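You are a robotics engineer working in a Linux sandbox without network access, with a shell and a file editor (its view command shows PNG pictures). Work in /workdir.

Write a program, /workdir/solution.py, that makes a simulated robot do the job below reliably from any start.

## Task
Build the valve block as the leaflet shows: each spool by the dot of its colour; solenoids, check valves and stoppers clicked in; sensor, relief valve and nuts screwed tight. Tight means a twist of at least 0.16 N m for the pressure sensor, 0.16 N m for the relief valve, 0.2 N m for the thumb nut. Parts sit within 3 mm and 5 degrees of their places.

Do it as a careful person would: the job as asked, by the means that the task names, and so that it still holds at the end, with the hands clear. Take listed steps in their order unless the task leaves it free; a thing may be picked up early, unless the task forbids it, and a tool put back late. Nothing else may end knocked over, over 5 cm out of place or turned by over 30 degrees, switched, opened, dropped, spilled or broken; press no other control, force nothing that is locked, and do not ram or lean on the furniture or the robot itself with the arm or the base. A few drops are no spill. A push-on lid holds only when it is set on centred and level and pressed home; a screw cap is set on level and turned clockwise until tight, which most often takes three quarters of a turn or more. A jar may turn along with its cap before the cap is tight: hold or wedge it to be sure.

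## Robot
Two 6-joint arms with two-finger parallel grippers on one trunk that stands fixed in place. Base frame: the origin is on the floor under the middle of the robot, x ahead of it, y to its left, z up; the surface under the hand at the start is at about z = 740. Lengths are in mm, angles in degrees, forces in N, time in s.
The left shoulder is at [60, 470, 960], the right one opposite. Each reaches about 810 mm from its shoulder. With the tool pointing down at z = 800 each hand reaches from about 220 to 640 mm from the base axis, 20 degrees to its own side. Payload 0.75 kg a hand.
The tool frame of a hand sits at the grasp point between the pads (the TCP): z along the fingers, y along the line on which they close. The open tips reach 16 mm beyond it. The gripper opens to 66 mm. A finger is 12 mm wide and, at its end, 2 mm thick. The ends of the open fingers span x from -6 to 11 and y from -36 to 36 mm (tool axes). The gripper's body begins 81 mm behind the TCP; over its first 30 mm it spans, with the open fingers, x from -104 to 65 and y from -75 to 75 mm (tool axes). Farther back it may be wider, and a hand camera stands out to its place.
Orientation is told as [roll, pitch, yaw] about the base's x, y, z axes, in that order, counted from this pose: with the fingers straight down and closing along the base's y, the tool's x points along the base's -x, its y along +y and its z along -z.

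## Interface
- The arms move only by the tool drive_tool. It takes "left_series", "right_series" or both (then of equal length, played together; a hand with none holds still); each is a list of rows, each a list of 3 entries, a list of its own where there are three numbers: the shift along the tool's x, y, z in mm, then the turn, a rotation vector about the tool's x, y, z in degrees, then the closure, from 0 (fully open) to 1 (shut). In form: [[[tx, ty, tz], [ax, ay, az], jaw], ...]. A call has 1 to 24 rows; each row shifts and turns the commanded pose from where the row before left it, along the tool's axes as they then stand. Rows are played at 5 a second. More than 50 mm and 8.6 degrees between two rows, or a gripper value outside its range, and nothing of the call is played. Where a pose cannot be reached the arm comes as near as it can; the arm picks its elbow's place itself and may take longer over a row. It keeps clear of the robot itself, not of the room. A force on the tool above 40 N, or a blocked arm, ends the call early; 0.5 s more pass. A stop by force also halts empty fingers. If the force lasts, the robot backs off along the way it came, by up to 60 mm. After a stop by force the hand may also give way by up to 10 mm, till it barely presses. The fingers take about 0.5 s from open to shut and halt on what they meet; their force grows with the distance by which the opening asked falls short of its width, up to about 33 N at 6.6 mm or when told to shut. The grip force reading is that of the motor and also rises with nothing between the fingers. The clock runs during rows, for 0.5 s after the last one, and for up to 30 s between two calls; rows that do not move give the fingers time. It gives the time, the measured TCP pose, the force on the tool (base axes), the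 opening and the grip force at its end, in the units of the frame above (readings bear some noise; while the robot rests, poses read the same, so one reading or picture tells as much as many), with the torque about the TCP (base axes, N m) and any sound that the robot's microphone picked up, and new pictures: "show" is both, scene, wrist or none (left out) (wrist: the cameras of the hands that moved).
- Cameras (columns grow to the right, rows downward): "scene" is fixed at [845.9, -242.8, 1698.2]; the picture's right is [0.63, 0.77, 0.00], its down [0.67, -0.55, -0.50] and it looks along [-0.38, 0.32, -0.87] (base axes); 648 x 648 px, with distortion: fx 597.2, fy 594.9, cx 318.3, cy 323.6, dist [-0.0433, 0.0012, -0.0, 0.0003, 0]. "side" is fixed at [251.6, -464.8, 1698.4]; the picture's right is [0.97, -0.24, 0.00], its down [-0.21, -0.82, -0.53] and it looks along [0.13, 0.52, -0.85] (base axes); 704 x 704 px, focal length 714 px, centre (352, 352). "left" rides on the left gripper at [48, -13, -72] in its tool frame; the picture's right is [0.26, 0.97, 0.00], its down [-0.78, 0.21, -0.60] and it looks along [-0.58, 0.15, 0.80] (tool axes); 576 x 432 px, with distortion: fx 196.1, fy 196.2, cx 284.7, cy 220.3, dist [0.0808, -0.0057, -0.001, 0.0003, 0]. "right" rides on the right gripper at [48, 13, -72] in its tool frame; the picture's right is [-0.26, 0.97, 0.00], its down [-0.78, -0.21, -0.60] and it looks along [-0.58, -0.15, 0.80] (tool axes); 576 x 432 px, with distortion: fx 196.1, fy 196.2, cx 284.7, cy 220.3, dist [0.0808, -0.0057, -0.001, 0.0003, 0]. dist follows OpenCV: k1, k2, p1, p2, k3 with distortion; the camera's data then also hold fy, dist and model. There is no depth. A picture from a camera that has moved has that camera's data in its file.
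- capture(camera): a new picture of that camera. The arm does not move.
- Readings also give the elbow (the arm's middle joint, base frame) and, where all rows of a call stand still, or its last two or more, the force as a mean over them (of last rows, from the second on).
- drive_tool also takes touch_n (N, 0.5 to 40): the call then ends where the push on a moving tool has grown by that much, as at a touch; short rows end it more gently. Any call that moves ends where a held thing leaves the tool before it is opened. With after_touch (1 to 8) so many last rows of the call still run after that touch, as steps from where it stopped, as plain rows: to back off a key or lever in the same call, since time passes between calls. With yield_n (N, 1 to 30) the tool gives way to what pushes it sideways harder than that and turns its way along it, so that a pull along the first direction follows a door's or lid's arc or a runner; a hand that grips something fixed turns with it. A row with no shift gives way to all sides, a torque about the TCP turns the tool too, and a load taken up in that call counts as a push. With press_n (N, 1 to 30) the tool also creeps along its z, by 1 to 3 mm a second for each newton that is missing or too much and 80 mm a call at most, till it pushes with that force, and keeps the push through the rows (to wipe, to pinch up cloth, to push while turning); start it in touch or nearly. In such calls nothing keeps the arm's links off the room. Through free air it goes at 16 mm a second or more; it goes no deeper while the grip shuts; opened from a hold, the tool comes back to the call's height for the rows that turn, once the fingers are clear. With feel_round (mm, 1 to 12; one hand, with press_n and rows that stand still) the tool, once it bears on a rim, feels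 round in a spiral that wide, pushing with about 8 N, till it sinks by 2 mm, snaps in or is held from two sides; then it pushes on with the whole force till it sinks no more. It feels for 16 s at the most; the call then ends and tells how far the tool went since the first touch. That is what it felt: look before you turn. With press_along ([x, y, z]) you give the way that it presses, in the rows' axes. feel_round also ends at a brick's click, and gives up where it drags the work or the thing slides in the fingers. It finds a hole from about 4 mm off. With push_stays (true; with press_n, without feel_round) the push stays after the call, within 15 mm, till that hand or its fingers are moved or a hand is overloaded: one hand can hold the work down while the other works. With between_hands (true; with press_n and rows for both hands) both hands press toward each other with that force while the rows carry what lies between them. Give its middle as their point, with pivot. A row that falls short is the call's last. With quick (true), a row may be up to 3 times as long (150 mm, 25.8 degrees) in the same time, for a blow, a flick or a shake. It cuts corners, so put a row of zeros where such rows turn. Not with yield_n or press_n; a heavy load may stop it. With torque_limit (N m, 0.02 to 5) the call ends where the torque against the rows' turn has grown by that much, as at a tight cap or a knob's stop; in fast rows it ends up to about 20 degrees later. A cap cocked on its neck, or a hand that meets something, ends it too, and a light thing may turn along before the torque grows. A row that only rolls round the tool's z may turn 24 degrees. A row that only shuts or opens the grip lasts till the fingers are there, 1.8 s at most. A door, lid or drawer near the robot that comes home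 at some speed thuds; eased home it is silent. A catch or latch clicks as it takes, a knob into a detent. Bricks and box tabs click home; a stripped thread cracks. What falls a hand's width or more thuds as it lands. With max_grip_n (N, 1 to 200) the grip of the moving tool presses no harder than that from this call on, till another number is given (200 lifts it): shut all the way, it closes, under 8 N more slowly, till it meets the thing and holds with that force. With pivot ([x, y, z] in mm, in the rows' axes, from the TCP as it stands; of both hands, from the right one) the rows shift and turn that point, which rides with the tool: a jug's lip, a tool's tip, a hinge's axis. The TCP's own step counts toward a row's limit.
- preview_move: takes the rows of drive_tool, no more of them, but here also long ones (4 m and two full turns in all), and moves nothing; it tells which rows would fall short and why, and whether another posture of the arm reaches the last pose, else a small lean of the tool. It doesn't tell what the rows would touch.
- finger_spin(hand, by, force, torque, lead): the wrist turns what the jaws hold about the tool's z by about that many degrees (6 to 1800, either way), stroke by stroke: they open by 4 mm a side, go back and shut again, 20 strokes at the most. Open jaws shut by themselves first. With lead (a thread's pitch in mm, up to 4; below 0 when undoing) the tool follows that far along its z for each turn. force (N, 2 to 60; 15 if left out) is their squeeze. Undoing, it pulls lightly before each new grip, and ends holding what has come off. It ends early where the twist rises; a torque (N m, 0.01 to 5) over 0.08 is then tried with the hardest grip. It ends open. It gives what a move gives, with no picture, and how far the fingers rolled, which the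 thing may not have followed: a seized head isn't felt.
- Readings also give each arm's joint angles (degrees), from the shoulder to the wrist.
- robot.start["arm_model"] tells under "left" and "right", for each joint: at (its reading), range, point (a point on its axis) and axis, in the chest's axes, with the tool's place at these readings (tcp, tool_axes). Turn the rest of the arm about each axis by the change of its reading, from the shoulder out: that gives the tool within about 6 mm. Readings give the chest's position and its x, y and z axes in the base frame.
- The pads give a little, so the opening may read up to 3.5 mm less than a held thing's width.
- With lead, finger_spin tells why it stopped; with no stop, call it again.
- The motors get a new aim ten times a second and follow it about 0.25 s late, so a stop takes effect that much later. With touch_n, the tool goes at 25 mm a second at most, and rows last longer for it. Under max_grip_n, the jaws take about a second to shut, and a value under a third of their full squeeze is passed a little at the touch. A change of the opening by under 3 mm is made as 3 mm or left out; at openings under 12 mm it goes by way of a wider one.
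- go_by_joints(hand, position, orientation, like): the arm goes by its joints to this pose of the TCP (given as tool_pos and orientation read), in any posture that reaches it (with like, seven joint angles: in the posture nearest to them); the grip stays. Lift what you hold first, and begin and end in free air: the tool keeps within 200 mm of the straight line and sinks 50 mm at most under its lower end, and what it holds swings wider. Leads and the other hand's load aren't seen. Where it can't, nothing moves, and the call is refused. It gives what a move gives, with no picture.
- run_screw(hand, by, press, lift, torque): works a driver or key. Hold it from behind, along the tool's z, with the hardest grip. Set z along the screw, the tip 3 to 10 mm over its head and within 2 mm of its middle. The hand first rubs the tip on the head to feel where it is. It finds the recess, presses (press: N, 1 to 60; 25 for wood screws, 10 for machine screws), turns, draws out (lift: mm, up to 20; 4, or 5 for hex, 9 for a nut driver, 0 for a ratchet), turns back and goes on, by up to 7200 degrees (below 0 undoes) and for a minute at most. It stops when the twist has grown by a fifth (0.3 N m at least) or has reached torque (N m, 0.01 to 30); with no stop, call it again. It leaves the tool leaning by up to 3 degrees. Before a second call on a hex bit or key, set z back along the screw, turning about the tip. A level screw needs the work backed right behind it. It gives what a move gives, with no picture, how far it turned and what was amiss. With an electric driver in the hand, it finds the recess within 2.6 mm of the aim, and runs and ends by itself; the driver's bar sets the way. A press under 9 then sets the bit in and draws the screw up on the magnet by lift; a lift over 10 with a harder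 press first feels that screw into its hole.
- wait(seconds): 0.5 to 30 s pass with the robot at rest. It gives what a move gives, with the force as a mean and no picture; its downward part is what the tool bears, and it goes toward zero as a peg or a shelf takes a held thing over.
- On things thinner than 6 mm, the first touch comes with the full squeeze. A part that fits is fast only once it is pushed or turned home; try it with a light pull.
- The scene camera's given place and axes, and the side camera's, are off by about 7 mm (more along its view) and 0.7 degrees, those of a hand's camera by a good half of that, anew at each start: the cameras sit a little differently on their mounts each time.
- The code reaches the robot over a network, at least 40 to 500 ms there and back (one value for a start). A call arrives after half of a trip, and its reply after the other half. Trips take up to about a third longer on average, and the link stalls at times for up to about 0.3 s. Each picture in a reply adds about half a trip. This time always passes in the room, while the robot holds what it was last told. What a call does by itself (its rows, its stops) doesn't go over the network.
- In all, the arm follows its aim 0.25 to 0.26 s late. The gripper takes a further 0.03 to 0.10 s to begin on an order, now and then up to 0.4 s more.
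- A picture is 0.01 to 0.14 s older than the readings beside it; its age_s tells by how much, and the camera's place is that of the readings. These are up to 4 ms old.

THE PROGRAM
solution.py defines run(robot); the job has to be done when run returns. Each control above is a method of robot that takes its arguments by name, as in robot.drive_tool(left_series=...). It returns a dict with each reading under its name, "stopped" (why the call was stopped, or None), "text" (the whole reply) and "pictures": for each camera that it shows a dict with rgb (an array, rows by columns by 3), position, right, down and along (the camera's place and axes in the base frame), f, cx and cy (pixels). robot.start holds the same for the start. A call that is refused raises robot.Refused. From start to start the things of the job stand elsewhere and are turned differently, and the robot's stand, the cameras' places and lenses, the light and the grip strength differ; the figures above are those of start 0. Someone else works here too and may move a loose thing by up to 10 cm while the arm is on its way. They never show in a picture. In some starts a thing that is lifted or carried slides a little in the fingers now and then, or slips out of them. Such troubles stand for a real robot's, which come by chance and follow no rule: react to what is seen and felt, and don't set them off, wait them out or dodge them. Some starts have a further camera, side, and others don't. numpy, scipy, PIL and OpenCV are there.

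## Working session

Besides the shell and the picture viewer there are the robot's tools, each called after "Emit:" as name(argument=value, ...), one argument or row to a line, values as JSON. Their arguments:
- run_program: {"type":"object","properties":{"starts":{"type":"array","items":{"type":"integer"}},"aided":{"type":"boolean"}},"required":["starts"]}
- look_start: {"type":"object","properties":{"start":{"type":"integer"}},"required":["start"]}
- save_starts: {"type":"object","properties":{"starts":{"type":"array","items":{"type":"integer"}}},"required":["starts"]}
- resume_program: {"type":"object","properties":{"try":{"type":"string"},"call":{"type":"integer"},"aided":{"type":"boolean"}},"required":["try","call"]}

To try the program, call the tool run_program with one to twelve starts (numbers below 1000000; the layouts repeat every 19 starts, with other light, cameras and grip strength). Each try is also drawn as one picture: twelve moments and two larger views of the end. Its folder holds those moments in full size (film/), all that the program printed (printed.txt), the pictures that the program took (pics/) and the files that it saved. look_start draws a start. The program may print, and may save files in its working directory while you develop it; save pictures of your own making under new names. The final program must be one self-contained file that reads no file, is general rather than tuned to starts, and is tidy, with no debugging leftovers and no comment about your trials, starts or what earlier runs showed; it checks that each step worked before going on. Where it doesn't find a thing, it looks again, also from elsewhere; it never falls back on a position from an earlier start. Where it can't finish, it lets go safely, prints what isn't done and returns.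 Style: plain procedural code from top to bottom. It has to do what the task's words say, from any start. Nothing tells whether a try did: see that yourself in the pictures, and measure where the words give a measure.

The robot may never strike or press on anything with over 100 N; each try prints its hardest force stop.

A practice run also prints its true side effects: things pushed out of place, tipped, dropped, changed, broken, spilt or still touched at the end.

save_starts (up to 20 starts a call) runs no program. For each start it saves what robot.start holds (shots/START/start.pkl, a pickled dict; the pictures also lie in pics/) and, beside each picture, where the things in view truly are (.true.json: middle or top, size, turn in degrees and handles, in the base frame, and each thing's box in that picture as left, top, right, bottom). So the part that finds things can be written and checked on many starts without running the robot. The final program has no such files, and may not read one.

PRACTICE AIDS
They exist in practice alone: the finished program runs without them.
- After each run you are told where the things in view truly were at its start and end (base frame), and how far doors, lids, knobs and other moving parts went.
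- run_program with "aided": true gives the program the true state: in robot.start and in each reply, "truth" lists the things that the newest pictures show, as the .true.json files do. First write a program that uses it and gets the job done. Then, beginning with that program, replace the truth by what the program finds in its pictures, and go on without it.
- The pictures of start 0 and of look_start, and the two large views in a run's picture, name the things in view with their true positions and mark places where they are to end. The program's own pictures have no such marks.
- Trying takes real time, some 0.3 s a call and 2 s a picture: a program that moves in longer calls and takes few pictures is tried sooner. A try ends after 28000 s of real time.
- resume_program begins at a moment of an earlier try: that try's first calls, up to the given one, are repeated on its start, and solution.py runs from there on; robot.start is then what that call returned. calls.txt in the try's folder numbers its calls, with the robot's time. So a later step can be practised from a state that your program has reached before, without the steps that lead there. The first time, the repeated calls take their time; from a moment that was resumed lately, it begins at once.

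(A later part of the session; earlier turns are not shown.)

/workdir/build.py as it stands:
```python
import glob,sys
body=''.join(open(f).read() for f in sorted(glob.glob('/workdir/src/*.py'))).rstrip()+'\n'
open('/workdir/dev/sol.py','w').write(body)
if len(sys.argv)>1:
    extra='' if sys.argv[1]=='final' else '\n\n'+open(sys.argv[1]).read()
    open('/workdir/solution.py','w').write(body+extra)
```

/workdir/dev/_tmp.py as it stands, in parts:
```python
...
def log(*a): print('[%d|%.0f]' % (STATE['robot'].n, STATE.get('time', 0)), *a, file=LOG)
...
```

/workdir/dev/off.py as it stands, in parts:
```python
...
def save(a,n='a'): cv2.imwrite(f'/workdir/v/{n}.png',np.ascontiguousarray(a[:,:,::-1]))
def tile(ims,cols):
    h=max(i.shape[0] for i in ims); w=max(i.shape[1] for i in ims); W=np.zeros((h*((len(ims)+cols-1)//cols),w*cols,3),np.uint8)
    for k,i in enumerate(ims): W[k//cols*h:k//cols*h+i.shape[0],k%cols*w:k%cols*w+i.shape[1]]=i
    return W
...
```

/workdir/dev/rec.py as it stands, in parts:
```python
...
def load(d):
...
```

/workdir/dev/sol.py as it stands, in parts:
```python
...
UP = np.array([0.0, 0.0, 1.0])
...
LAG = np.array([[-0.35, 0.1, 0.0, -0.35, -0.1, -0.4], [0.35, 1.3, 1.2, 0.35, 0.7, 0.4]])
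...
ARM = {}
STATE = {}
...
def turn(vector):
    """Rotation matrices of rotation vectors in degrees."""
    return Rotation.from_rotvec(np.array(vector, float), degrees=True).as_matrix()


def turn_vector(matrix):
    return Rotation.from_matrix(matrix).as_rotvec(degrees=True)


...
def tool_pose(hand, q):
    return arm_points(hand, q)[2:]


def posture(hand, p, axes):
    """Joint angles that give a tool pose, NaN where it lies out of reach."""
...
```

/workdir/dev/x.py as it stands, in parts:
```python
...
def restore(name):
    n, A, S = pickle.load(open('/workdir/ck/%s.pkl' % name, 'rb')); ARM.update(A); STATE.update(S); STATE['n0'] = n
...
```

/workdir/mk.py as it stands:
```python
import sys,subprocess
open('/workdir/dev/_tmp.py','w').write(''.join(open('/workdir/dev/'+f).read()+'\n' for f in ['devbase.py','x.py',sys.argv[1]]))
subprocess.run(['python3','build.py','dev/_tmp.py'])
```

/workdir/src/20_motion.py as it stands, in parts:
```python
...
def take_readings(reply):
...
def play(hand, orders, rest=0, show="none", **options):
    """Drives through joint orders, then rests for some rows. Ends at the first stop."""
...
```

```bash
cd /workdir && python3 - <<'EOF'
from dev.off import *
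L=load('runs/009_start0'); n,A,S=pickle.load(open('ck/s2.pkl','rb')); ARM.update(A); STATE.update(S)
h='left'; order=ARM[h]['order'].copy(); last=ARM[h]['read'].copy()
for e in L[1:]:
    if e['name']!='drive_tool': continue
    p,a=tool_pose(h,order)
    for r in e['kw'][h+'_series']: p=p+a@r[0]; a=a@turn(r[1])
    o=posture(h,p,a); take_readings(e['rep']); rd=ARM[h]['read']
    print(e['n'],len(e['kw'][h+'_series']),'dord',o-order,'dread',rd-last,'lag',rd-o,ARM[h]['width']); order=o; last=rd.copy()
print(L[-1]['rep']['stopped'])
d='runs/009_start0/my/'
ims=[cv2.imread(d+f)[:,:,::-1] for f in ('0026_left.png','0033_left.png','0034_left.png')]
save(tile(ims,3))
EOF
```

```text
1 24 dord [   1.97   18.34  -48.21  -32.96   20.58 -142.09] dread [   1.98   17.13  -48.34  -33.26   20.53 -140.97] lag [-0.37  0.6   1.06 -0.16  0.07  0.28] 65.8
2 6 dord [  0.21   7.08  -4.47  -3.05   1.87 -13.  ] dread [  0.24   7.06  -4.62  -3.02   1.63 -13.2 ] lag [-0.34  0.59  0.91 -0.13 -0.18  0.09] 65.8
3 9 dord [ 11.39  -1.23  -0.84 -27.08  -3.29  62.27] dread [ 11.47   0.23  -0.59 -26.94  -3.05  61.41] lag [-0.26  2.05  1.17  0.01  0.06 -0.78] 65.8
4 2 dord [-0.37  0.97  1.86 -0.54 -2.04  0.37] dread [-0.58 -0.37  1.13 -0.73 -2.18  1.41] lag [-0.46  0.7   0.44 -0.18 -0.08  0.26] 24.1
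5 3 dord [ 0.3   0.76  0.67  0.6  -1.42 -0.6 ] dread [ 0.21  0.82  0.32  0.68 -0.9  -0.59] lag [-0.55  0.77  0.09 -0.1   0.45  0.27] 24.1
6 3 dord [ 0.3   0.22  0.49  0.   -1.15 -0.63] dread [ 0.36  0.28  0.23  0.08 -1.1  -0.69] lag [-0.49  0.83 -0.17 -0.02  0.5   0.21] 24.1
7 3 dord [ 0.07  0.21  0.49  0.3  -0.66 -0.25] dread [ 0.22 -0.    0.74  0.03 -1.   -0.34] lag [-0.34  0.61  0.09 -0.29  0.16  0.13] 24.1
8 1 dord [ 0.    0.15  0.    0.09 -0.    0.  ] dread [ 0.01  0.02  0.14  0.02 -0.26  0.  ] lag [-0.34  0.49  0.23 -0.36 -0.1   0.13] 24.1
9 1 dord [0.   0.13 0.   0.07 0.66 0.  ] dread [ 0.01  0.19  0.14  0.52  0.58 -0.24] lag [-0.33  0.54  0.37  0.1  -0.18 -0.11] 24.1
10 3 dord [-0.69 -1.54 -1.49 -1.55  2.42  1.27] dread [-0.91 -1.4  -0.9  -1.57  2.23  1.69] lag [-0.54  0.68  0.96  0.08 -0.36  0.31] 24.1
11 3 dord [ 0.3   0.76  0.67  0.6  -1.42 -0.6 ] dread [ 0.49  0.3   0.66  0.18 -1.41 -0.52] lag [-0.36  0.22  0.96 -0.34 -0.35  0.39] 24.1
12 3 dord [ 0.16  0.7  -0.15  0.64 -0.38 -0.56] dread [ 0.14  0.8  -0.17  0.66 -0.31 -0.69] lag [-0.38  0.32  0.93 -0.32 -0.28  0.26] 24.1
13 3 dord [ 0.11  0.28 -0.    0.28 -0.54 -0.17] dread [ 0.09  0.63 -0.14  0.48  0.16 -0.3 ] lag [-0.4   0.66  0.79 -0.11  0.42  0.13] 24.1
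14 1 dord [ 0.04 -0.    0.02  0.   -0.54 -0.  ] dread [-0.01  0.07  0.02  0.13 -1.07 -0.06] lag [-0.46  0.74  0.79  0.02 -0.11  0.06] 24.1
15 3 dord [ 0.03  0.67  0.56  0.   -1.13 -0.  ] dread [ 0.02  0.53 -0.   -0.04 -0.86  0.04] lag [-0.46  0.6   0.22 -0.03  0.16  0.1 ] 24.1
16 4 dord [ 0.03  0.5   0.65 -0.   -0.85 -0.  ] dread [ 0.03  0.79  0.86  0.11 -0.77 -0.12] lag [-0.46  0.9   0.44  0.09  0.23 -0.02] 24.1
17 3 dord [0. 0. 0. 0. 0. 0.] dread [ 0.01  0.01  0.    0.03 -0.05 -0.  ] lag [-0.45  0.9   0.44  0.11  0.18 -0.02] 6.4
18 4 dord [-0.   -2.66 -1.69 -0.33  2.83  0.83] dread [ 0.05 -1.08 -1.25 -0.28  2.67  0.07] lag [-0.41  2.49  0.88  0.16  0.01 -0.78] 6.4
19 3 dord [-0.66 -2.02 -1.91  0.44  3.92  0.31] dread [-0.2  -2.28 -1.67  0.23  3.98  0.48] lag [ 0.06  2.23  1.12 -0.05  0.07 -0.6 ] 6.4
20 7 dord [  5.6  -31.79  51.24  -4.15 -20.04  25.52] dread [  4.91 -33.53  50.34  -3.84 -20.23  25.21] lag [-0.64  0.49  0.23  0.25 -0.12 -0.91] 6.4
21 2 dord [-0.29  1.16  0.86 -0.92 -1.16  0.76] dread [-0.31  0.96  0.92 -1.23 -1.33  1.57] lag [-0.66  0.3   0.29 -0.06 -0.29 -0.1 ] 6.4
22 3 dord [ 0.3   1.08  0.66  0.6  -1.73 -0.6 ] dread [ 0.4   1.1   0.59  0.59 -1.49 -0.49] lag [-0.56  0.33  0.22 -0.06 -0.05  0.01] 6.4
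23 3 dord [ 0.21  1.14  0.45  0.35 -0.71 -0.23] dread [ 0.21  1.19  0.33  0.54 -0.5  -0.14] lag [-0.56  0.38  0.09  0.13  0.16  0.09] 6.4
24 3 dord [ 0.1   0.49  0.37  0.09 -0.79 -0.28] dread [ 0.    0.52  0.23  0.02 -0.66 -0.34] lag [-0.65  0.41 -0.05  0.05  0.29  0.03] 6.4
25 1 dord [ 0.1   0.    0.13 -0.   -0.12 -0.  ] dread [ 0.19 -0.02  0.23 -0.   -0.21 -0.01] lag [-0.56  0.38  0.05  0.05  0.21  0.02] 6.4
26 1 dord [ 0. -0.  0.  0.  0.  0.] dread [-0.   -0.    0.02 -0.   -0.02  0.  ] lag [-0.57  0.38  0.07  0.05  0.18  0.02] 6.4
27 4 dord [-0.07  0.85  0.34  0.04 -1.17  0.05] dread [ 0.08  0.56  0.26 -0.17 -0.97  0.  ] lag [-0.41  0.09 -0.   -0.16  0.38 -0.02] 6.4
28 4 dord [-0.    0.75  0.32  0.01 -1.07 -0.01] dread [-0.01  1.06  0.42  0.04 -1.38 -0.06] lag [-0.43  0.4   0.1  -0.13  0.07 -0.07] 6.4
29 4 dord [ 0.    0.88  0.33  0.01 -1.21 -0.01] dread [ 0.02  0.91  0.18 -0.03 -1.04  0.07] lag [-0.4   0.43 -0.05 -0.17  0.24  0.01] 6.4
30 3 dord [-0.    0.68  0.22  0.01 -0.9  -0.01] dread [-0.01  0.66  0.27 -0.07 -0.93 -0.02] lag [-0.41  0.41 -0.   -0.25  0.21 -0.  ] 6.4
31 3 dord [ 0.    0.69  0.2   0.01 -0.89 -0.01] dread [ 0.01  0.65  0.14 -0.03 -0.84  0.04] lag [-0.4   0.37 -0.06 -0.28  0.25  0.05] 6.4
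32 2 dord [-0.15 -0.77 -0.62 -0.56  0.22  0.37] dread [ 0.01  0.01 -0.02 -0.    0.1   0.01] lag [-0.25  1.15  0.54  0.28  0.14 -0.32] 6.4
33 3 dord [ 0.  0. -0.  0.  0.  0.] dread [-0.01 -0.02 -0.07 -0.09 -0.22 -0.07] lag [-0.26  1.13  0.48  0.19 -0.08 -0.39] 11.5
34 5 dord [ 0.   -5.53 -2.58  0.22  7.17  0.37] dread [ 0.01 -0.28 -0.23 -0.1   0.31  0.05] lag [-0.24  6.39  2.83 -0.13 -6.94 -0.72] 11.2
stopped in row 4 (left hand): the force on the tool passed its limit at 49 N (the readings are from after the stop); the commanded pose is now the measured one
```

View /workdir/v/a.png

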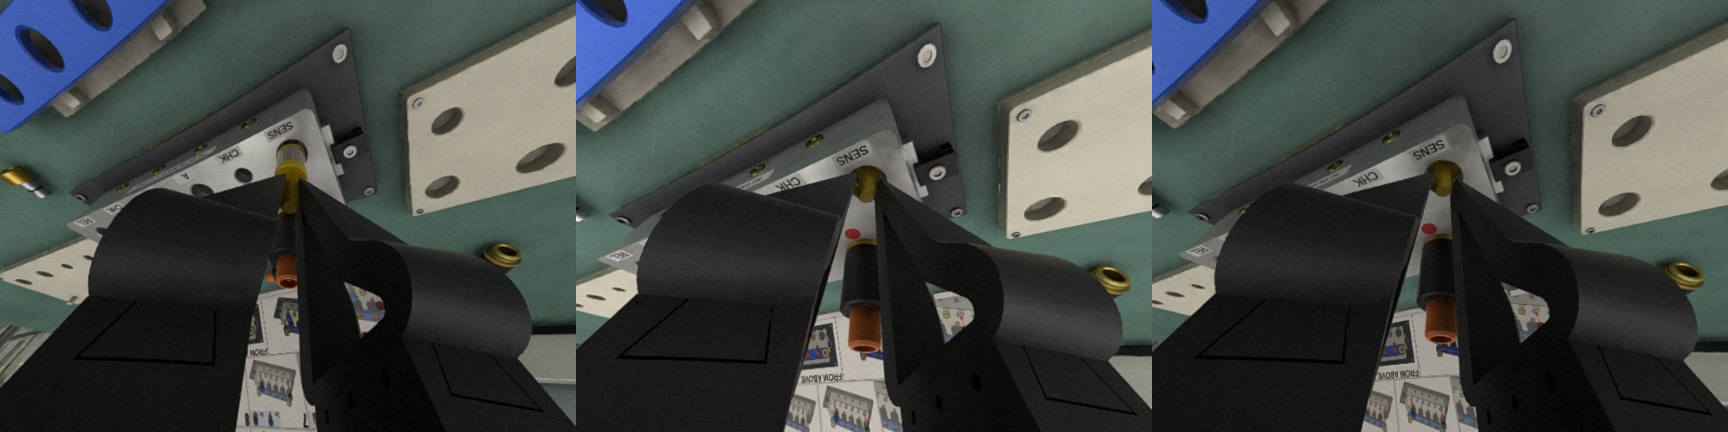

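```bash
cd /workdir && python3 - <<'EOF'
from dev.off import *
L=load('runs/009_start0'); n,A,S=pickle.load(open('ck/s2.pkl','rb')); ARM.update(A); STATE.update(S)
h='left'; order=ARM[h]['order'].copy(); last=ARM[h]['read'].copy()
for e in L[1:]:
    if e['name']!='drive_tool': continue
    p,a=tool_pose(h,order); p0=p.copy()
    for r in e['kw'][h+'_series']: p=p+a@r[0]; a=a@turn(r[1])
    o=posture(h,p,a); take_readings(e['rep']); rd=ARM[h]['read']; P,B=tool_pose(h,rd)
    print(e['n'],len(e['kw'][h+'_series']),'dcmd',p-p0,'dread',P-tool_pose(h,last)[0],'err',P-p,turn_vector(B@a.T),'raw',np.delete(e['rep'][h+'_joint angles'],2)-rd, e['rep']['time']); order=o; last=rd.copy()
EOF
```

```text
1 24 dcmd [103.98 -10.24  26.41] dread [108.62 -10.33  34.47] err [ -2.29   5.53 -12.48] [0.82 1.68 0.56] raw [ 0.03 -0.02  0.04 -0.02 -0.05  0.01] 284.4
2 6 dcmd [  2.61   5.55 -53.15] dread [  2.93   5.07 -51.79] err [ -1.97   5.06 -11.12] [0.66 1.23 0.47] raw [-0.01  0.01 -0.04 -0.    0.02  0.01] 286.3
3 9 dcmd [-10.28 -28.71  -2.79] dread [-14.76 -26.2  -19.61] err [ -6.45   7.57 -27.95] [ 1.91  2.67 -0.51] raw [ 0.02 -0.02  0.05 -0.06 -0.03  0.01] 288.9
4 2 dcmd [  0.73   6.37 -19.72] dread [ 7.41  5.14 -1.55] err [ 0.22  6.34 -9.78] [0.71 0.81 0.69] raw [-0.01  0.05 -0.08 -0.03  0.05 -0.01] 290.5
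5 3 dcmd [ -2.71  -4.33 -11.  ] dread [-2.75 -3.49 -9.93] err [ 0.19  7.18 -8.7 ] [0.78 1.05 0.8 ] raw [-0.02  0.03 -0.   -0.01  0.05 -0.01] 291.8
6 3 dcmd [-0.76 -3.22 -4.48] dread [-0.53 -4.4  -3.73] err [ 0.43  6.01 -7.96] [0.64 0.96 0.7 ] raw [ 0.03  0.05 -0.03  0.01  0.05 -0.02] 293.1
7 3 dcmd [-1.39 -1.14 -4.59] dread [-1.37 -1.95 -3.61] err [ 0.45  5.2  -6.98] [0.71 0.56 0.4 ] raw [ 0.01  0.05 -0.07 -0.02  0.05  0.01] 294.4
8 1 dcmd [-0.48 -0.02 -1.57] dread [ 0.04 -0.22 -0.93] err [ 0.96  5.   -6.35] [0.62 0.33 0.38] raw [-0.    0.03 -0.02 -0.04  0.01  0.01] 295.2
9 1 dcmd [-2.27  1.28 -1.65] dread [-3.63  0.31 -2.93] err [-0.39  4.02 -7.63] [0.35 0.65 0.24] raw [-0.01  0.04 -0.06  0.03  0.03 -0.05] 296.1
10 3 dcmd [ 8.69  8.98 23.22] dread [ 8.14 12.04 18.52] err [ -0.94   7.09 -12.33] [0.61 1.13 0.86] raw [-0.    0.04 -0.06 -0.    0.1  -0.04] 297.4
11 3 dcmd [ -2.72  -4.35 -11.02] dread [-2.21 -5.33 -6.18] err [-0.43  6.1  -7.49] [0.69 0.53 0.66] raw [ 0.01  0.04 -0.02  0.02  0.01 -0.02] 298.7
12 3 dcmd [-1.88 -3.29 -6.34] dread [-2.12 -2.87 -7.2 ] err [-0.67  6.52 -8.35] [0.77 0.65 0.56] raw [-0.02  0.04 -0.04 -0.04  0.02 -0.03] 300.0
13 3 dcmd [-0.23 -2.36 -2.66] dread [-2.71 -1.24 -5.76] err [ -3.16   7.64 -11.45] [1.13 1.5  0.5 ] raw [-0.02  0.02 -0.   -0.03 -0.04 -0.03] 301.3
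14 1 dcmd [ 1.22 -1.38  0.17] dread [ 2.69 -2.17 -0.42] err [ -1.69   6.85 -12.03] [0.77 1.18 0.52] raw [-0.01  0.05 -0.02 -0.05  0.03  0.04] 302.2
15 3 dcmd [-0.53  0.04 -9.55] dread [ 1.22 -0.92 -5.16] err [ 0.05  5.88 -7.64] [0.56 0.81 0.55] raw [-0.03  0.01 -0.01 -0.01 -0.   -0.  ] 303.5
16 4 dcmd [-1.47  0.65 -8.38] dread [ -3.59   1.62 -12.6 ] err [ -2.07   6.85 -11.86] [0.81 1.34 0.46] raw [ 0.04  0.02  0.02 -0.02 -0.03  0.02] 305.0
17 3 dcmd [0. 0. 0.] dread [ 0.05 -0.2  -0.05] err [ -2.02   6.65 -11.91] [0.77 1.31 0.46] raw [ 0.03  0.02  0.02 -0.05  0.02  0.02] 306.5
18 4 dcmd [ 4.6  -1.92 36.  ] dread [ 0.2   0.33 16.91] err [ -6.42   8.9  -31.  ] [ 1.87  2.82 -0.33] raw [-0.01 -0.01  0.07  0.04 -0.05 -0.05] 308.1
19 3 dcmd [ 1.99  5.28 30.06] dread [ 0.36  1.24 31.35] err [ -8.05   4.87 -29.72] [ 2.01  2.76 -0.67] raw [-0.02 -0.03  0.04  0.01 -0.02 -0.03] 309.6
20 7 dcmd [-136.99   51.91   26.64] dread [-127.42   51.5    51.25] err [ 1.52  4.46 -5.12] [ 0.35  0.54 -0.15] raw [-0.03  0.   -0.    0.05  0.   -0.05] 311.8
21 2 dcmd [  0.97   5.31 -12.98] dread [  1.84   5.86 -11.58] err [ 2.39  5.02 -3.72] [0.23 0.2  0.51] raw [-0.01  0.04 -0.02 -0.02  0.03 -0.02] 312.9
22 3 dcmd [ -2.47  -3.53 -11.12] dread [ -3.33  -3.79 -11.12] err [ 1.53  4.75 -3.71] [0.35 0.35 0.53] raw [-0.01  0.03 -0.01 -0.01  0.02 -0.02] 314.2
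23 3 dcmd [ -3.53  -0.59 -11.1 ] dread [ -3.93  -0.93 -10.95] err [ 1.13  4.41 -3.57] [0.31 0.55 0.72] raw [-0.02  0.04 -0.04  0.05  0.03 -0.08] 315.5
24 3 dcmd [-1.13 -0.53 -5.37] dread [-0.25  0.01 -4.95] err [ 2.    4.95 -3.15] [0.38 0.52 0.72] raw [-0.03  0.02  0.02  0.03 -0.01 -0.04] 316.8
25 1 dcmd [-0.83 -0.37 -0.59] dread [-1.47 -0.75 -0.84] err [ 1.36  4.57 -3.4 ] [0.37 0.52 0.63] raw [-0.02  0.05 -0.01  0.04 -0.01 -0.03] 317.7
26 1 dcmd [0. 0. 0.] dread [-0.05  0.05 -0.1 ] err [ 1.31  4.62 -3.5 ] [0.37 0.52 0.63] raw [-0.01  0.05 -0.03  0.04  0.02 -0.03] 318.6
27 4 dcmd [ 0.33  0.13 -7.83] dread [ 0.23 -0.63 -5.21] err [ 1.21  3.86 -0.87] [0.41 0.27 0.32] raw [ 0.   -0.01  0.01  0.01 -0.01 -0.04] 320.4
28 4 dcmd [-0.08 -0.14 -6.99] dread [-0.32  0.03 -9.79] err [ 0.97  4.02 -3.68] [0.45 0.36 0.29] raw [ 0.01  0.03 -0.01 -0.03 -0.03  0.02] 321.9
29 4 dcmd [-0.1  -0.16 -7.98] dread [ 0.07 -0.37 -7.61] err [ 1.14  3.82 -3.31] [0.5  0.38 0.32] raw [-0.01  0.01  0.01  0.01  0.01 -0.05] 323.4
30 3 dcmd [-0.07 -0.12 -5.99] dread [-0.09  0.17 -6.03] err [ 1.13  4.11 -3.35] [0.55 0.35 0.27] raw [-0.    0.05 -0.06 -0.03  0.04 -0.02] 324.7
31 3 dcmd [-0.07 -0.12 -5.99] dread [ 0.15 -0.28 -5.43] err [ 1.35  3.95 -2.8 ] [0.53 0.29 0.29] raw [-0.01  0.    0.   -0.   -0.02 -0.06] 326.0
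32 2 dcmd [ 5.7  -1.39  8.99] dread [-0.23  0.17 -0.07] err [ -4.58   5.51 -11.87] [1.05 1.53 0.11] raw [-0.01 -0.01  0.02  0.   -0.02 -0.07] 327.1
33 3 dcmd [0. 0. 0.] dread [ 1.15 -0.6   0.58] err [ -3.43   4.9  -11.28] [ 0.91  1.25 -0.02] raw [-0.    0.01 -0.02 -0.01  0.    0.01] 333.2
34 5 dcmd [ 2.09 -1.08 53.41] dread [ 1.06 -0.63  3.14] err [ -4.47   5.35 -61.55] [ 1.47  1.8  -0.89] raw [-0.02 -0.01  0.02 -0.01 -0.01 -0.04] 334.6
```

```bash
cd /workdir && cat > dev/e4.py <<'EOF'
def experiment():
    restore('s2'); h = 'left'; rng = np.random.default_rng(0); out = []
    prof = {'3x4': [4] * 3, '12x1': [1] * 12, '6x2': [2] * 6, '2x10': [10] * 2, 'dec': [8, 6, 4, 2, 1, .5], 'long': [3] * 10, '20x.4': [6, 4] + [.4] * 15}
    for q0 in ([33., 45, 52, 4, 70, -29], [38., 15, 99, 0, 59, -3], [20., 25, 100, 70, 52, 58]):
        q0 = np.array(q0); play(h, [q0], 0); p0, A = tool_pose(h, q0); log(p0)
        for name in list(prof) + ['dith1', 'dith2']:
            E = []
            for k in range(7):
                p = p0 + rng.normal(size=3) * 3; g = posture(h, p, A)
                if name in prof:
                    z = np.append(np.cumsum(prof[name][::-1])[::-1], 0); Q = posture(h, p + UP * z[:, None], A); way = np.sign(Q[-1] - Q[0]); way[[0, 3, 5]] = 1
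                    extra = way * np.maximum(0, 1.0 - np.abs(Q[-1] - Q[0])); Q = Q - extra * (z / z[0])[:, None]
                    play(h, [Q[0] - way * 2.5, Q[0] - way, Q[0]], 0); play(h, Q[1:], 0)
                else:
                    play(h, [g + rng.normal(size=6) * 2], 0); half = (LAG[1] - LAG[0]) / 2
                    amp = np.linspace(2.2, 0.6, 10) if name == 'dith1' else np.repeat(np.linspace(1.8, 0.7, 8), 2)
                    sg = (-1) ** np.arange(10) if name == 'dith1' else np.repeat((-1) ** np.arange(8), 2)
                    play(h, list(g + (amp * sg)[:, None] * half) + [g], 0)
                E.append(np.append(tool_pose(h, ARM[h]['read'])[0] - p, ARM[h]['read'] - g))
            E = np.array(E); log(name, 'mean', E.mean(0), 'sd', E.std(0))
EOF
python3 mk.py e4.py
```

```text
(no output)
```

Emit:
resume_program(
  try="008_start0",
  call=133,
)

```text
start 0: the program ran to its end; ended at 1045 s after 381 calls; force stops 0; side effects: none; picture: runs/010_start0/film.png
truly, at the start (base frame, mm): red spool middle [460.0, 346.0, 768.0], turned -90.0 degrees; blue spool middle [609.0, 486.0, 764.0], turned -44.0 degrees; red spool middle [485.0, 253.0, 764.0], turned -166.0 degrees; blue spool middle [460.0, 404.0, 768.0], turned -90.0 degrees; oil strainer middle [553.0, 138.0, 763.0], turned -94.0 degrees; retaining strap middle [320.0, 100.0, 758.0], turned -90.0 degrees; shift solenoid middle [675.0, 340.0, 754.0], turned -20.0 degrees; shift solenoid middle [277.0, 328.0, 754.0], turned 5.0 degrees; shift solenoid middle [353.0, 258.0, 754.0], turned 97.0 degrees; shift solenoid middle [597.0, 97.0, 754.0], turned -82.0 degrees; check valve middle [363.0, -65.0, 748.0], turned -12.0 degrees; port stopper middle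 [542.0, 52.0, 751.0], turned -148.0 degrees; thumb nut middle [305.0, -83.0, 753.0], turned -144.0 degrees; check valve middle [357.0, -234.0, 748.0], turned -83.0 degrees; port stopper middle [344.0, -133.0, 751.0], turned -49.0 degrees; thumb nut middle [351.0, -300.0, 753.0], turned -10.0 degrees
truly, at the end (base frame, mm): red spool middle [467.0, 78.0, 784.0], turned -111.0 degrees; blue spool middle [467.0, 34.0, 784.0], turned -94.0 degrees; blue spool middle [467.0, 122.0, 784.0], turned -112.0 degrees; oil strainer middle [553.0, 138.0, 763.0], turned -94.0 degrees; retaining strap middle [320.0, 100.0, 758.0], turned -90.0 degrees; shift solenoid middle [675.0, 340.0, 754.0], turned -20.0 degrees; shift solenoid middle [277.0, 328.0, 754.0], turned 5.0 degrees; shift solenoid middle [467.0, 166.0, 820.0], turned 95.0 degrees; shift solenoid middle [597.0, 97.0, 754.0], turned -82.0 degrees; check valve middle [363.0, -65.0, 748.0], turned -12.0 degrees; port stopper middle [542.0, 52.0, 751.0], turned -148.0 degrees; thumb nut middle [305.0, -83.0, 753.0], turned -144.0 degrees; check valve middle [357.0, -234.0, 748.0], turned -83.0 degrees; port stopper middle [344.0, -133.0, 751.0], turned -49.0 degrees; thumb nut middle [351.0, -300.0, 753.0], turned -10.0 degrees; pressure sensor middle [623.0, -261.0, 753.0], turned -139.0 degrees
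```

```bash
cd /workdir && cat runs/010_start0/log.txt
```

```text
[1|283] [553.59 133.83 899.04]
[15|303] 3x4 mean [ 0.61  5.06 -7.4  -0.34  0.44  0.47 -0.31 -0.04 -0.5 ] sd [0.55 0.76 1.17 0.06 0.14 0.28 0.06 0.16 0.14]
[29|335] 12x1 mean [ 0.57  6.59 -6.64 -0.48  0.19  0.79 -0.26 -0.06 -0.49] sd [0.45 1.05 1.09 0.08 0.13 0.17 0.12 0.23 0.13]
[43|359] 6x2 mean [ 1.5   7.81 -5.61 -0.65  0.01  0.95 -0.19 -0.23 -0.69] sd [0.4  0.34 0.64 0.04 0.07 0.18 0.07 0.2  0.07]
[57|378] 2x10 mean [ 1.59  7.29 -4.69 -0.62  0.12  0.57 -0.18  0.08 -0.65] sd [0.85 0.42 0.4  0.06 0.18 0.4  0.04 0.26 0.09]
[71|402] dec mean [ 1.68  7.88 -5.46 -0.66  0.13  0.69 -0.21  0.01 -0.59] sd [0.35 0.25 0.52 0.04 0.08 0.21 0.08 0.17 0.1 ]
[85|432] long mean [ 1.96  8.04 -5.84 -0.7   0.09  0.84 -0.18 -0.2  -0.53] sd [0.28 0.42 0.6  0.04 0.2  0.39 0.06 0.32 0.12]
[99|471] 20x.4 mean [ 2.28 10.52 -5.87 -0.91  0.05  0.88 -0.21  0.06 -1.09] sd [0.82 1.83 1.14 0.18 0.06 0.22 0.15 0.28 0.31]
[113|502] dith1 mean [ -0.37  10.44 -13.84  -0.82   0.6    1.28  -0.03   0.04  -1.29] sd [0.39 0.69 2.23 0.04 0.2  0.13 0.08 0.19 0.07]
[127|537] dith2 mean [  0.18  11.75 -14.49  -0.95   0.65   1.31  -0.06   0.03  -1.32] sd [0.67 0.88 1.54 0.08 0.15 0.21 0.04 0.22 0.12]
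[128|539] [401.68 203.05 913.83]
[142|558] 3x4 mean [ 4.3  12.32  0.08 -1.61 -0.43  0.58 -0.1   0.33 -2.09] sd [0.3  0.33 0.43 0.09 0.09 0.15 0.17 0.13 0.21]
[156|591] 12x1 mean [ 3.46 13.29 -1.38 -1.53 -0.58  1.11 -0.38 -0.13 -1.81] sd [0.43 0.43 0.66 0.06 0.09 0.26 0.1  0.29 0.13]
[170|615] 6x2 mean [ 2.83 14.01 -1.31 -1.57 -0.73  1.33 -0.34 -0.19 -1.99] sd [0.27 0.41 0.33 0.05 0.11 0.17 0.1  0.21 0.15]
[184|633] 2x10 mean [ 3.19 13.65 -0.87 -1.55 -0.6   1.03 -0.36  0.12 -1.94] sd [0.31 0.32 0.37 0.06 0.05 0.07 0.11 0.08 0.13]
[198|657] dec mean [ 2.84 14.22 -2.08 -1.59 -0.55  1.2  -0.4  -0.01 -1.87] sd [0.3  0.35 0.44 0.04 0.06 0.16 0.1  0.17 0.11]
[212|687] long mean [ 3.36 14.01 -2.93 -1.58 -0.51  1.34 -0.44 -0.38 -1.92] sd [0.32 0.16 0.66 0.02 0.1  0.1  0.09 0.19 0.18]
[226|726] 20x.4 mean [ 3.35 11.68 -4.67 -1.2  -0.09  1.08 -0.77 -0.47 -1.38] sd [0.1  1.41 0.35 0.22 0.15 0.17 0.18 0.06 0.22]
[240|754] dith1 mean [ -0.48   9.41 -11.36  -0.61   0.69   1.25  -0.88  -0.47  -0.91] sd [0.34 0.51 0.99 0.06 0.14 0.06 0.05 0.12 0.08]
[254|789] dith2 mean [ -0.18   9.06 -11.42  -0.55   0.68   1.29  -0.98  -0.65  -0.92] sd [0.5  0.38 0.55 0.05 0.08 0.06 0.05 0.16 0.09]
[255|793] [475.86 161.04 919.87]
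[269|813] 3x4 mean [ 2.78  9.11 -5.27 -1.06  0.4  -0.12 -1.39  0.51 -0.27] sd [0.29 0.23 0.44 0.04 0.08 0.1  0.1  0.11 0.15]
[283|846] 12x1 mean [ 2.28  8.94 -6.61 -1.    0.43  0.18 -1.04  0.24 -0.53] sd [0.18 0.38 0.66 0.05 0.08 0.04 0.14 0.09 0.15]
[297|870] 6x2 mean [ 2.2   7.85 -7.54 -0.84  0.52  0.26 -0.77 -0.06 -0.58] sd [0.26 0.56 0.52 0.07 0.06 0.04 0.17 0.07 0.15]
[311|888] 2x10 mean [ 1.77  6.7  -7.61 -0.69  0.54  0.23 -0.75 -0.11 -0.63] sd [0.35 0.42 0.38 0.08 0.06 0.16 0.22 0.16 0.23]
[325|912] dec mean [ 1.85  7.47 -8.26 -0.79  0.58  0.35 -0.61 -0.12 -0.79] sd [0.26 0.34 0.76 0.07 0.11 0.06 0.13 0.1  0.22]
[339|942] long mean [ 2.83  6.47 -8.64 -0.75  0.85  0.01 -0.55 -0.03 -0.87] sd [0.6  0.72 0.61 0.05 0.13 0.18 0.19 0.09 0.2 ]
[353|981] 20x.4 mean [ 3.99  3.69 -8.81 -0.44  1.16 -0.47 -0.52 -0.26 -0.47] sd [0.49 1.09 0.49 0.13 0.13 0.21 0.17 0.18 0.25]
[367|1009] dith1 mean [  0.71   0.96 -17.89  -0.     2.19  -0.45  -0.55  -0.3   -0.68] sd [0.42 0.58 1.93 0.05 0.23 0.06 0.14 0.11 0.11]
[381|1044] dith2 mean [  1.1    1.18 -16.96  -0.03   2.06  -0.46  -0.63  -0.32  -0.77] sd [0.83 0.52 0.46 0.08 0.08 0.19 0.1  0.11 0.09]
```

```bash
cd /workdir && python3 - <<'EOF'
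from dev.off import *
L=load('runs/010_start0'); n,A,S=pickle.load(open('ck/s2.pkl','rb')); ARM.update(A); STATE.update(S)
h='left'; o0=ARM[h]['order'].copy()
for dp,dr in ((9,9),(1,1),(1,2),(2,2),(2,1),(1,9),(9,1),(0,0)):
    p,a=tool_pose(h,o0); E=[]
    for e in L[1:]:
        for r in e['kw'][h+'_series']: p=p+a@np.round(r[0],dp); a=a@turn(np.round(r[1],dr))
        take_readings(e['rep']); E.append(ARM[h]['read']-posture(h,p,a))
    E=np.array(E); print(dp,dr,np.nanstd(E,0),E[14::28,0])
EOF
```

```text
9 9 [0.48 0.75 0.64 0.39 0.34 0.59] [-0.28 -0.7  -0.71 -1.17 -1.01 -1.54 -1.54 -1.56 -0.39 -1.02 -0.79 -0.86 -0.3  -0.11]
1 1 [1.01 1.43 2.74 2.89 2.48 3.25] [-0.58 -1.31 -1.47 -3.   -2.66 -3.98 -3.25 -3.64 -4.69 -2.73 -2.16 -2.12 -2.85 -3.08]
1 2 [0.16 0.4  0.36 0.2  0.22 0.34] [-0.29 -0.41 -0.41 -0.49 -0.23 -0.47 -0.43 -0.44  0.03 -0.45 -0.48 -0.51 -0.4  -0.3 ]
2 2 [0.47 0.76 0.57 0.22 0.31 0.56] [-0.29 -0.71 -0.72 -1.24 -1.04 -1.58 -1.56 -1.64 -0.75 -1.15 -0.94 -0.98 -0.41 -0.21]
2 1 [1.31 1.37 2.51 2.93 2.43 3.51] [-0.58 -1.6  -1.78 -3.71 -3.45 -5.11 -4.39 -4.88 -5.47 -3.44 -2.65 -2.63 -2.89 -3.02]
1 9 [0.19 0.4  0.39 0.37 0.24 0.36] [-0.29 -0.4  -0.41 -0.42 -0.19 -0.42 -0.4  -0.35  0.38 -0.33 -0.34 -0.4  -0.3  -0.18]
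9 1 [1.31 1.36 2.49 2.93 2.44 3.51] [-0.58 -1.6  -1.77 -3.72 -3.46 -5.11 -4.4  -4.89 -5.47 -3.43 -2.65 -2.63 -2.88 -3.04]
0 0 [13.43 10.48  7.6  48.33 16.72 26.76] [ -2.9   -6.33  -7.46  -4.66  -0.85   1.73   0.58   0.19  -3.69 -23.32 -22.34 -22.54 -32.38 -33.98]
```

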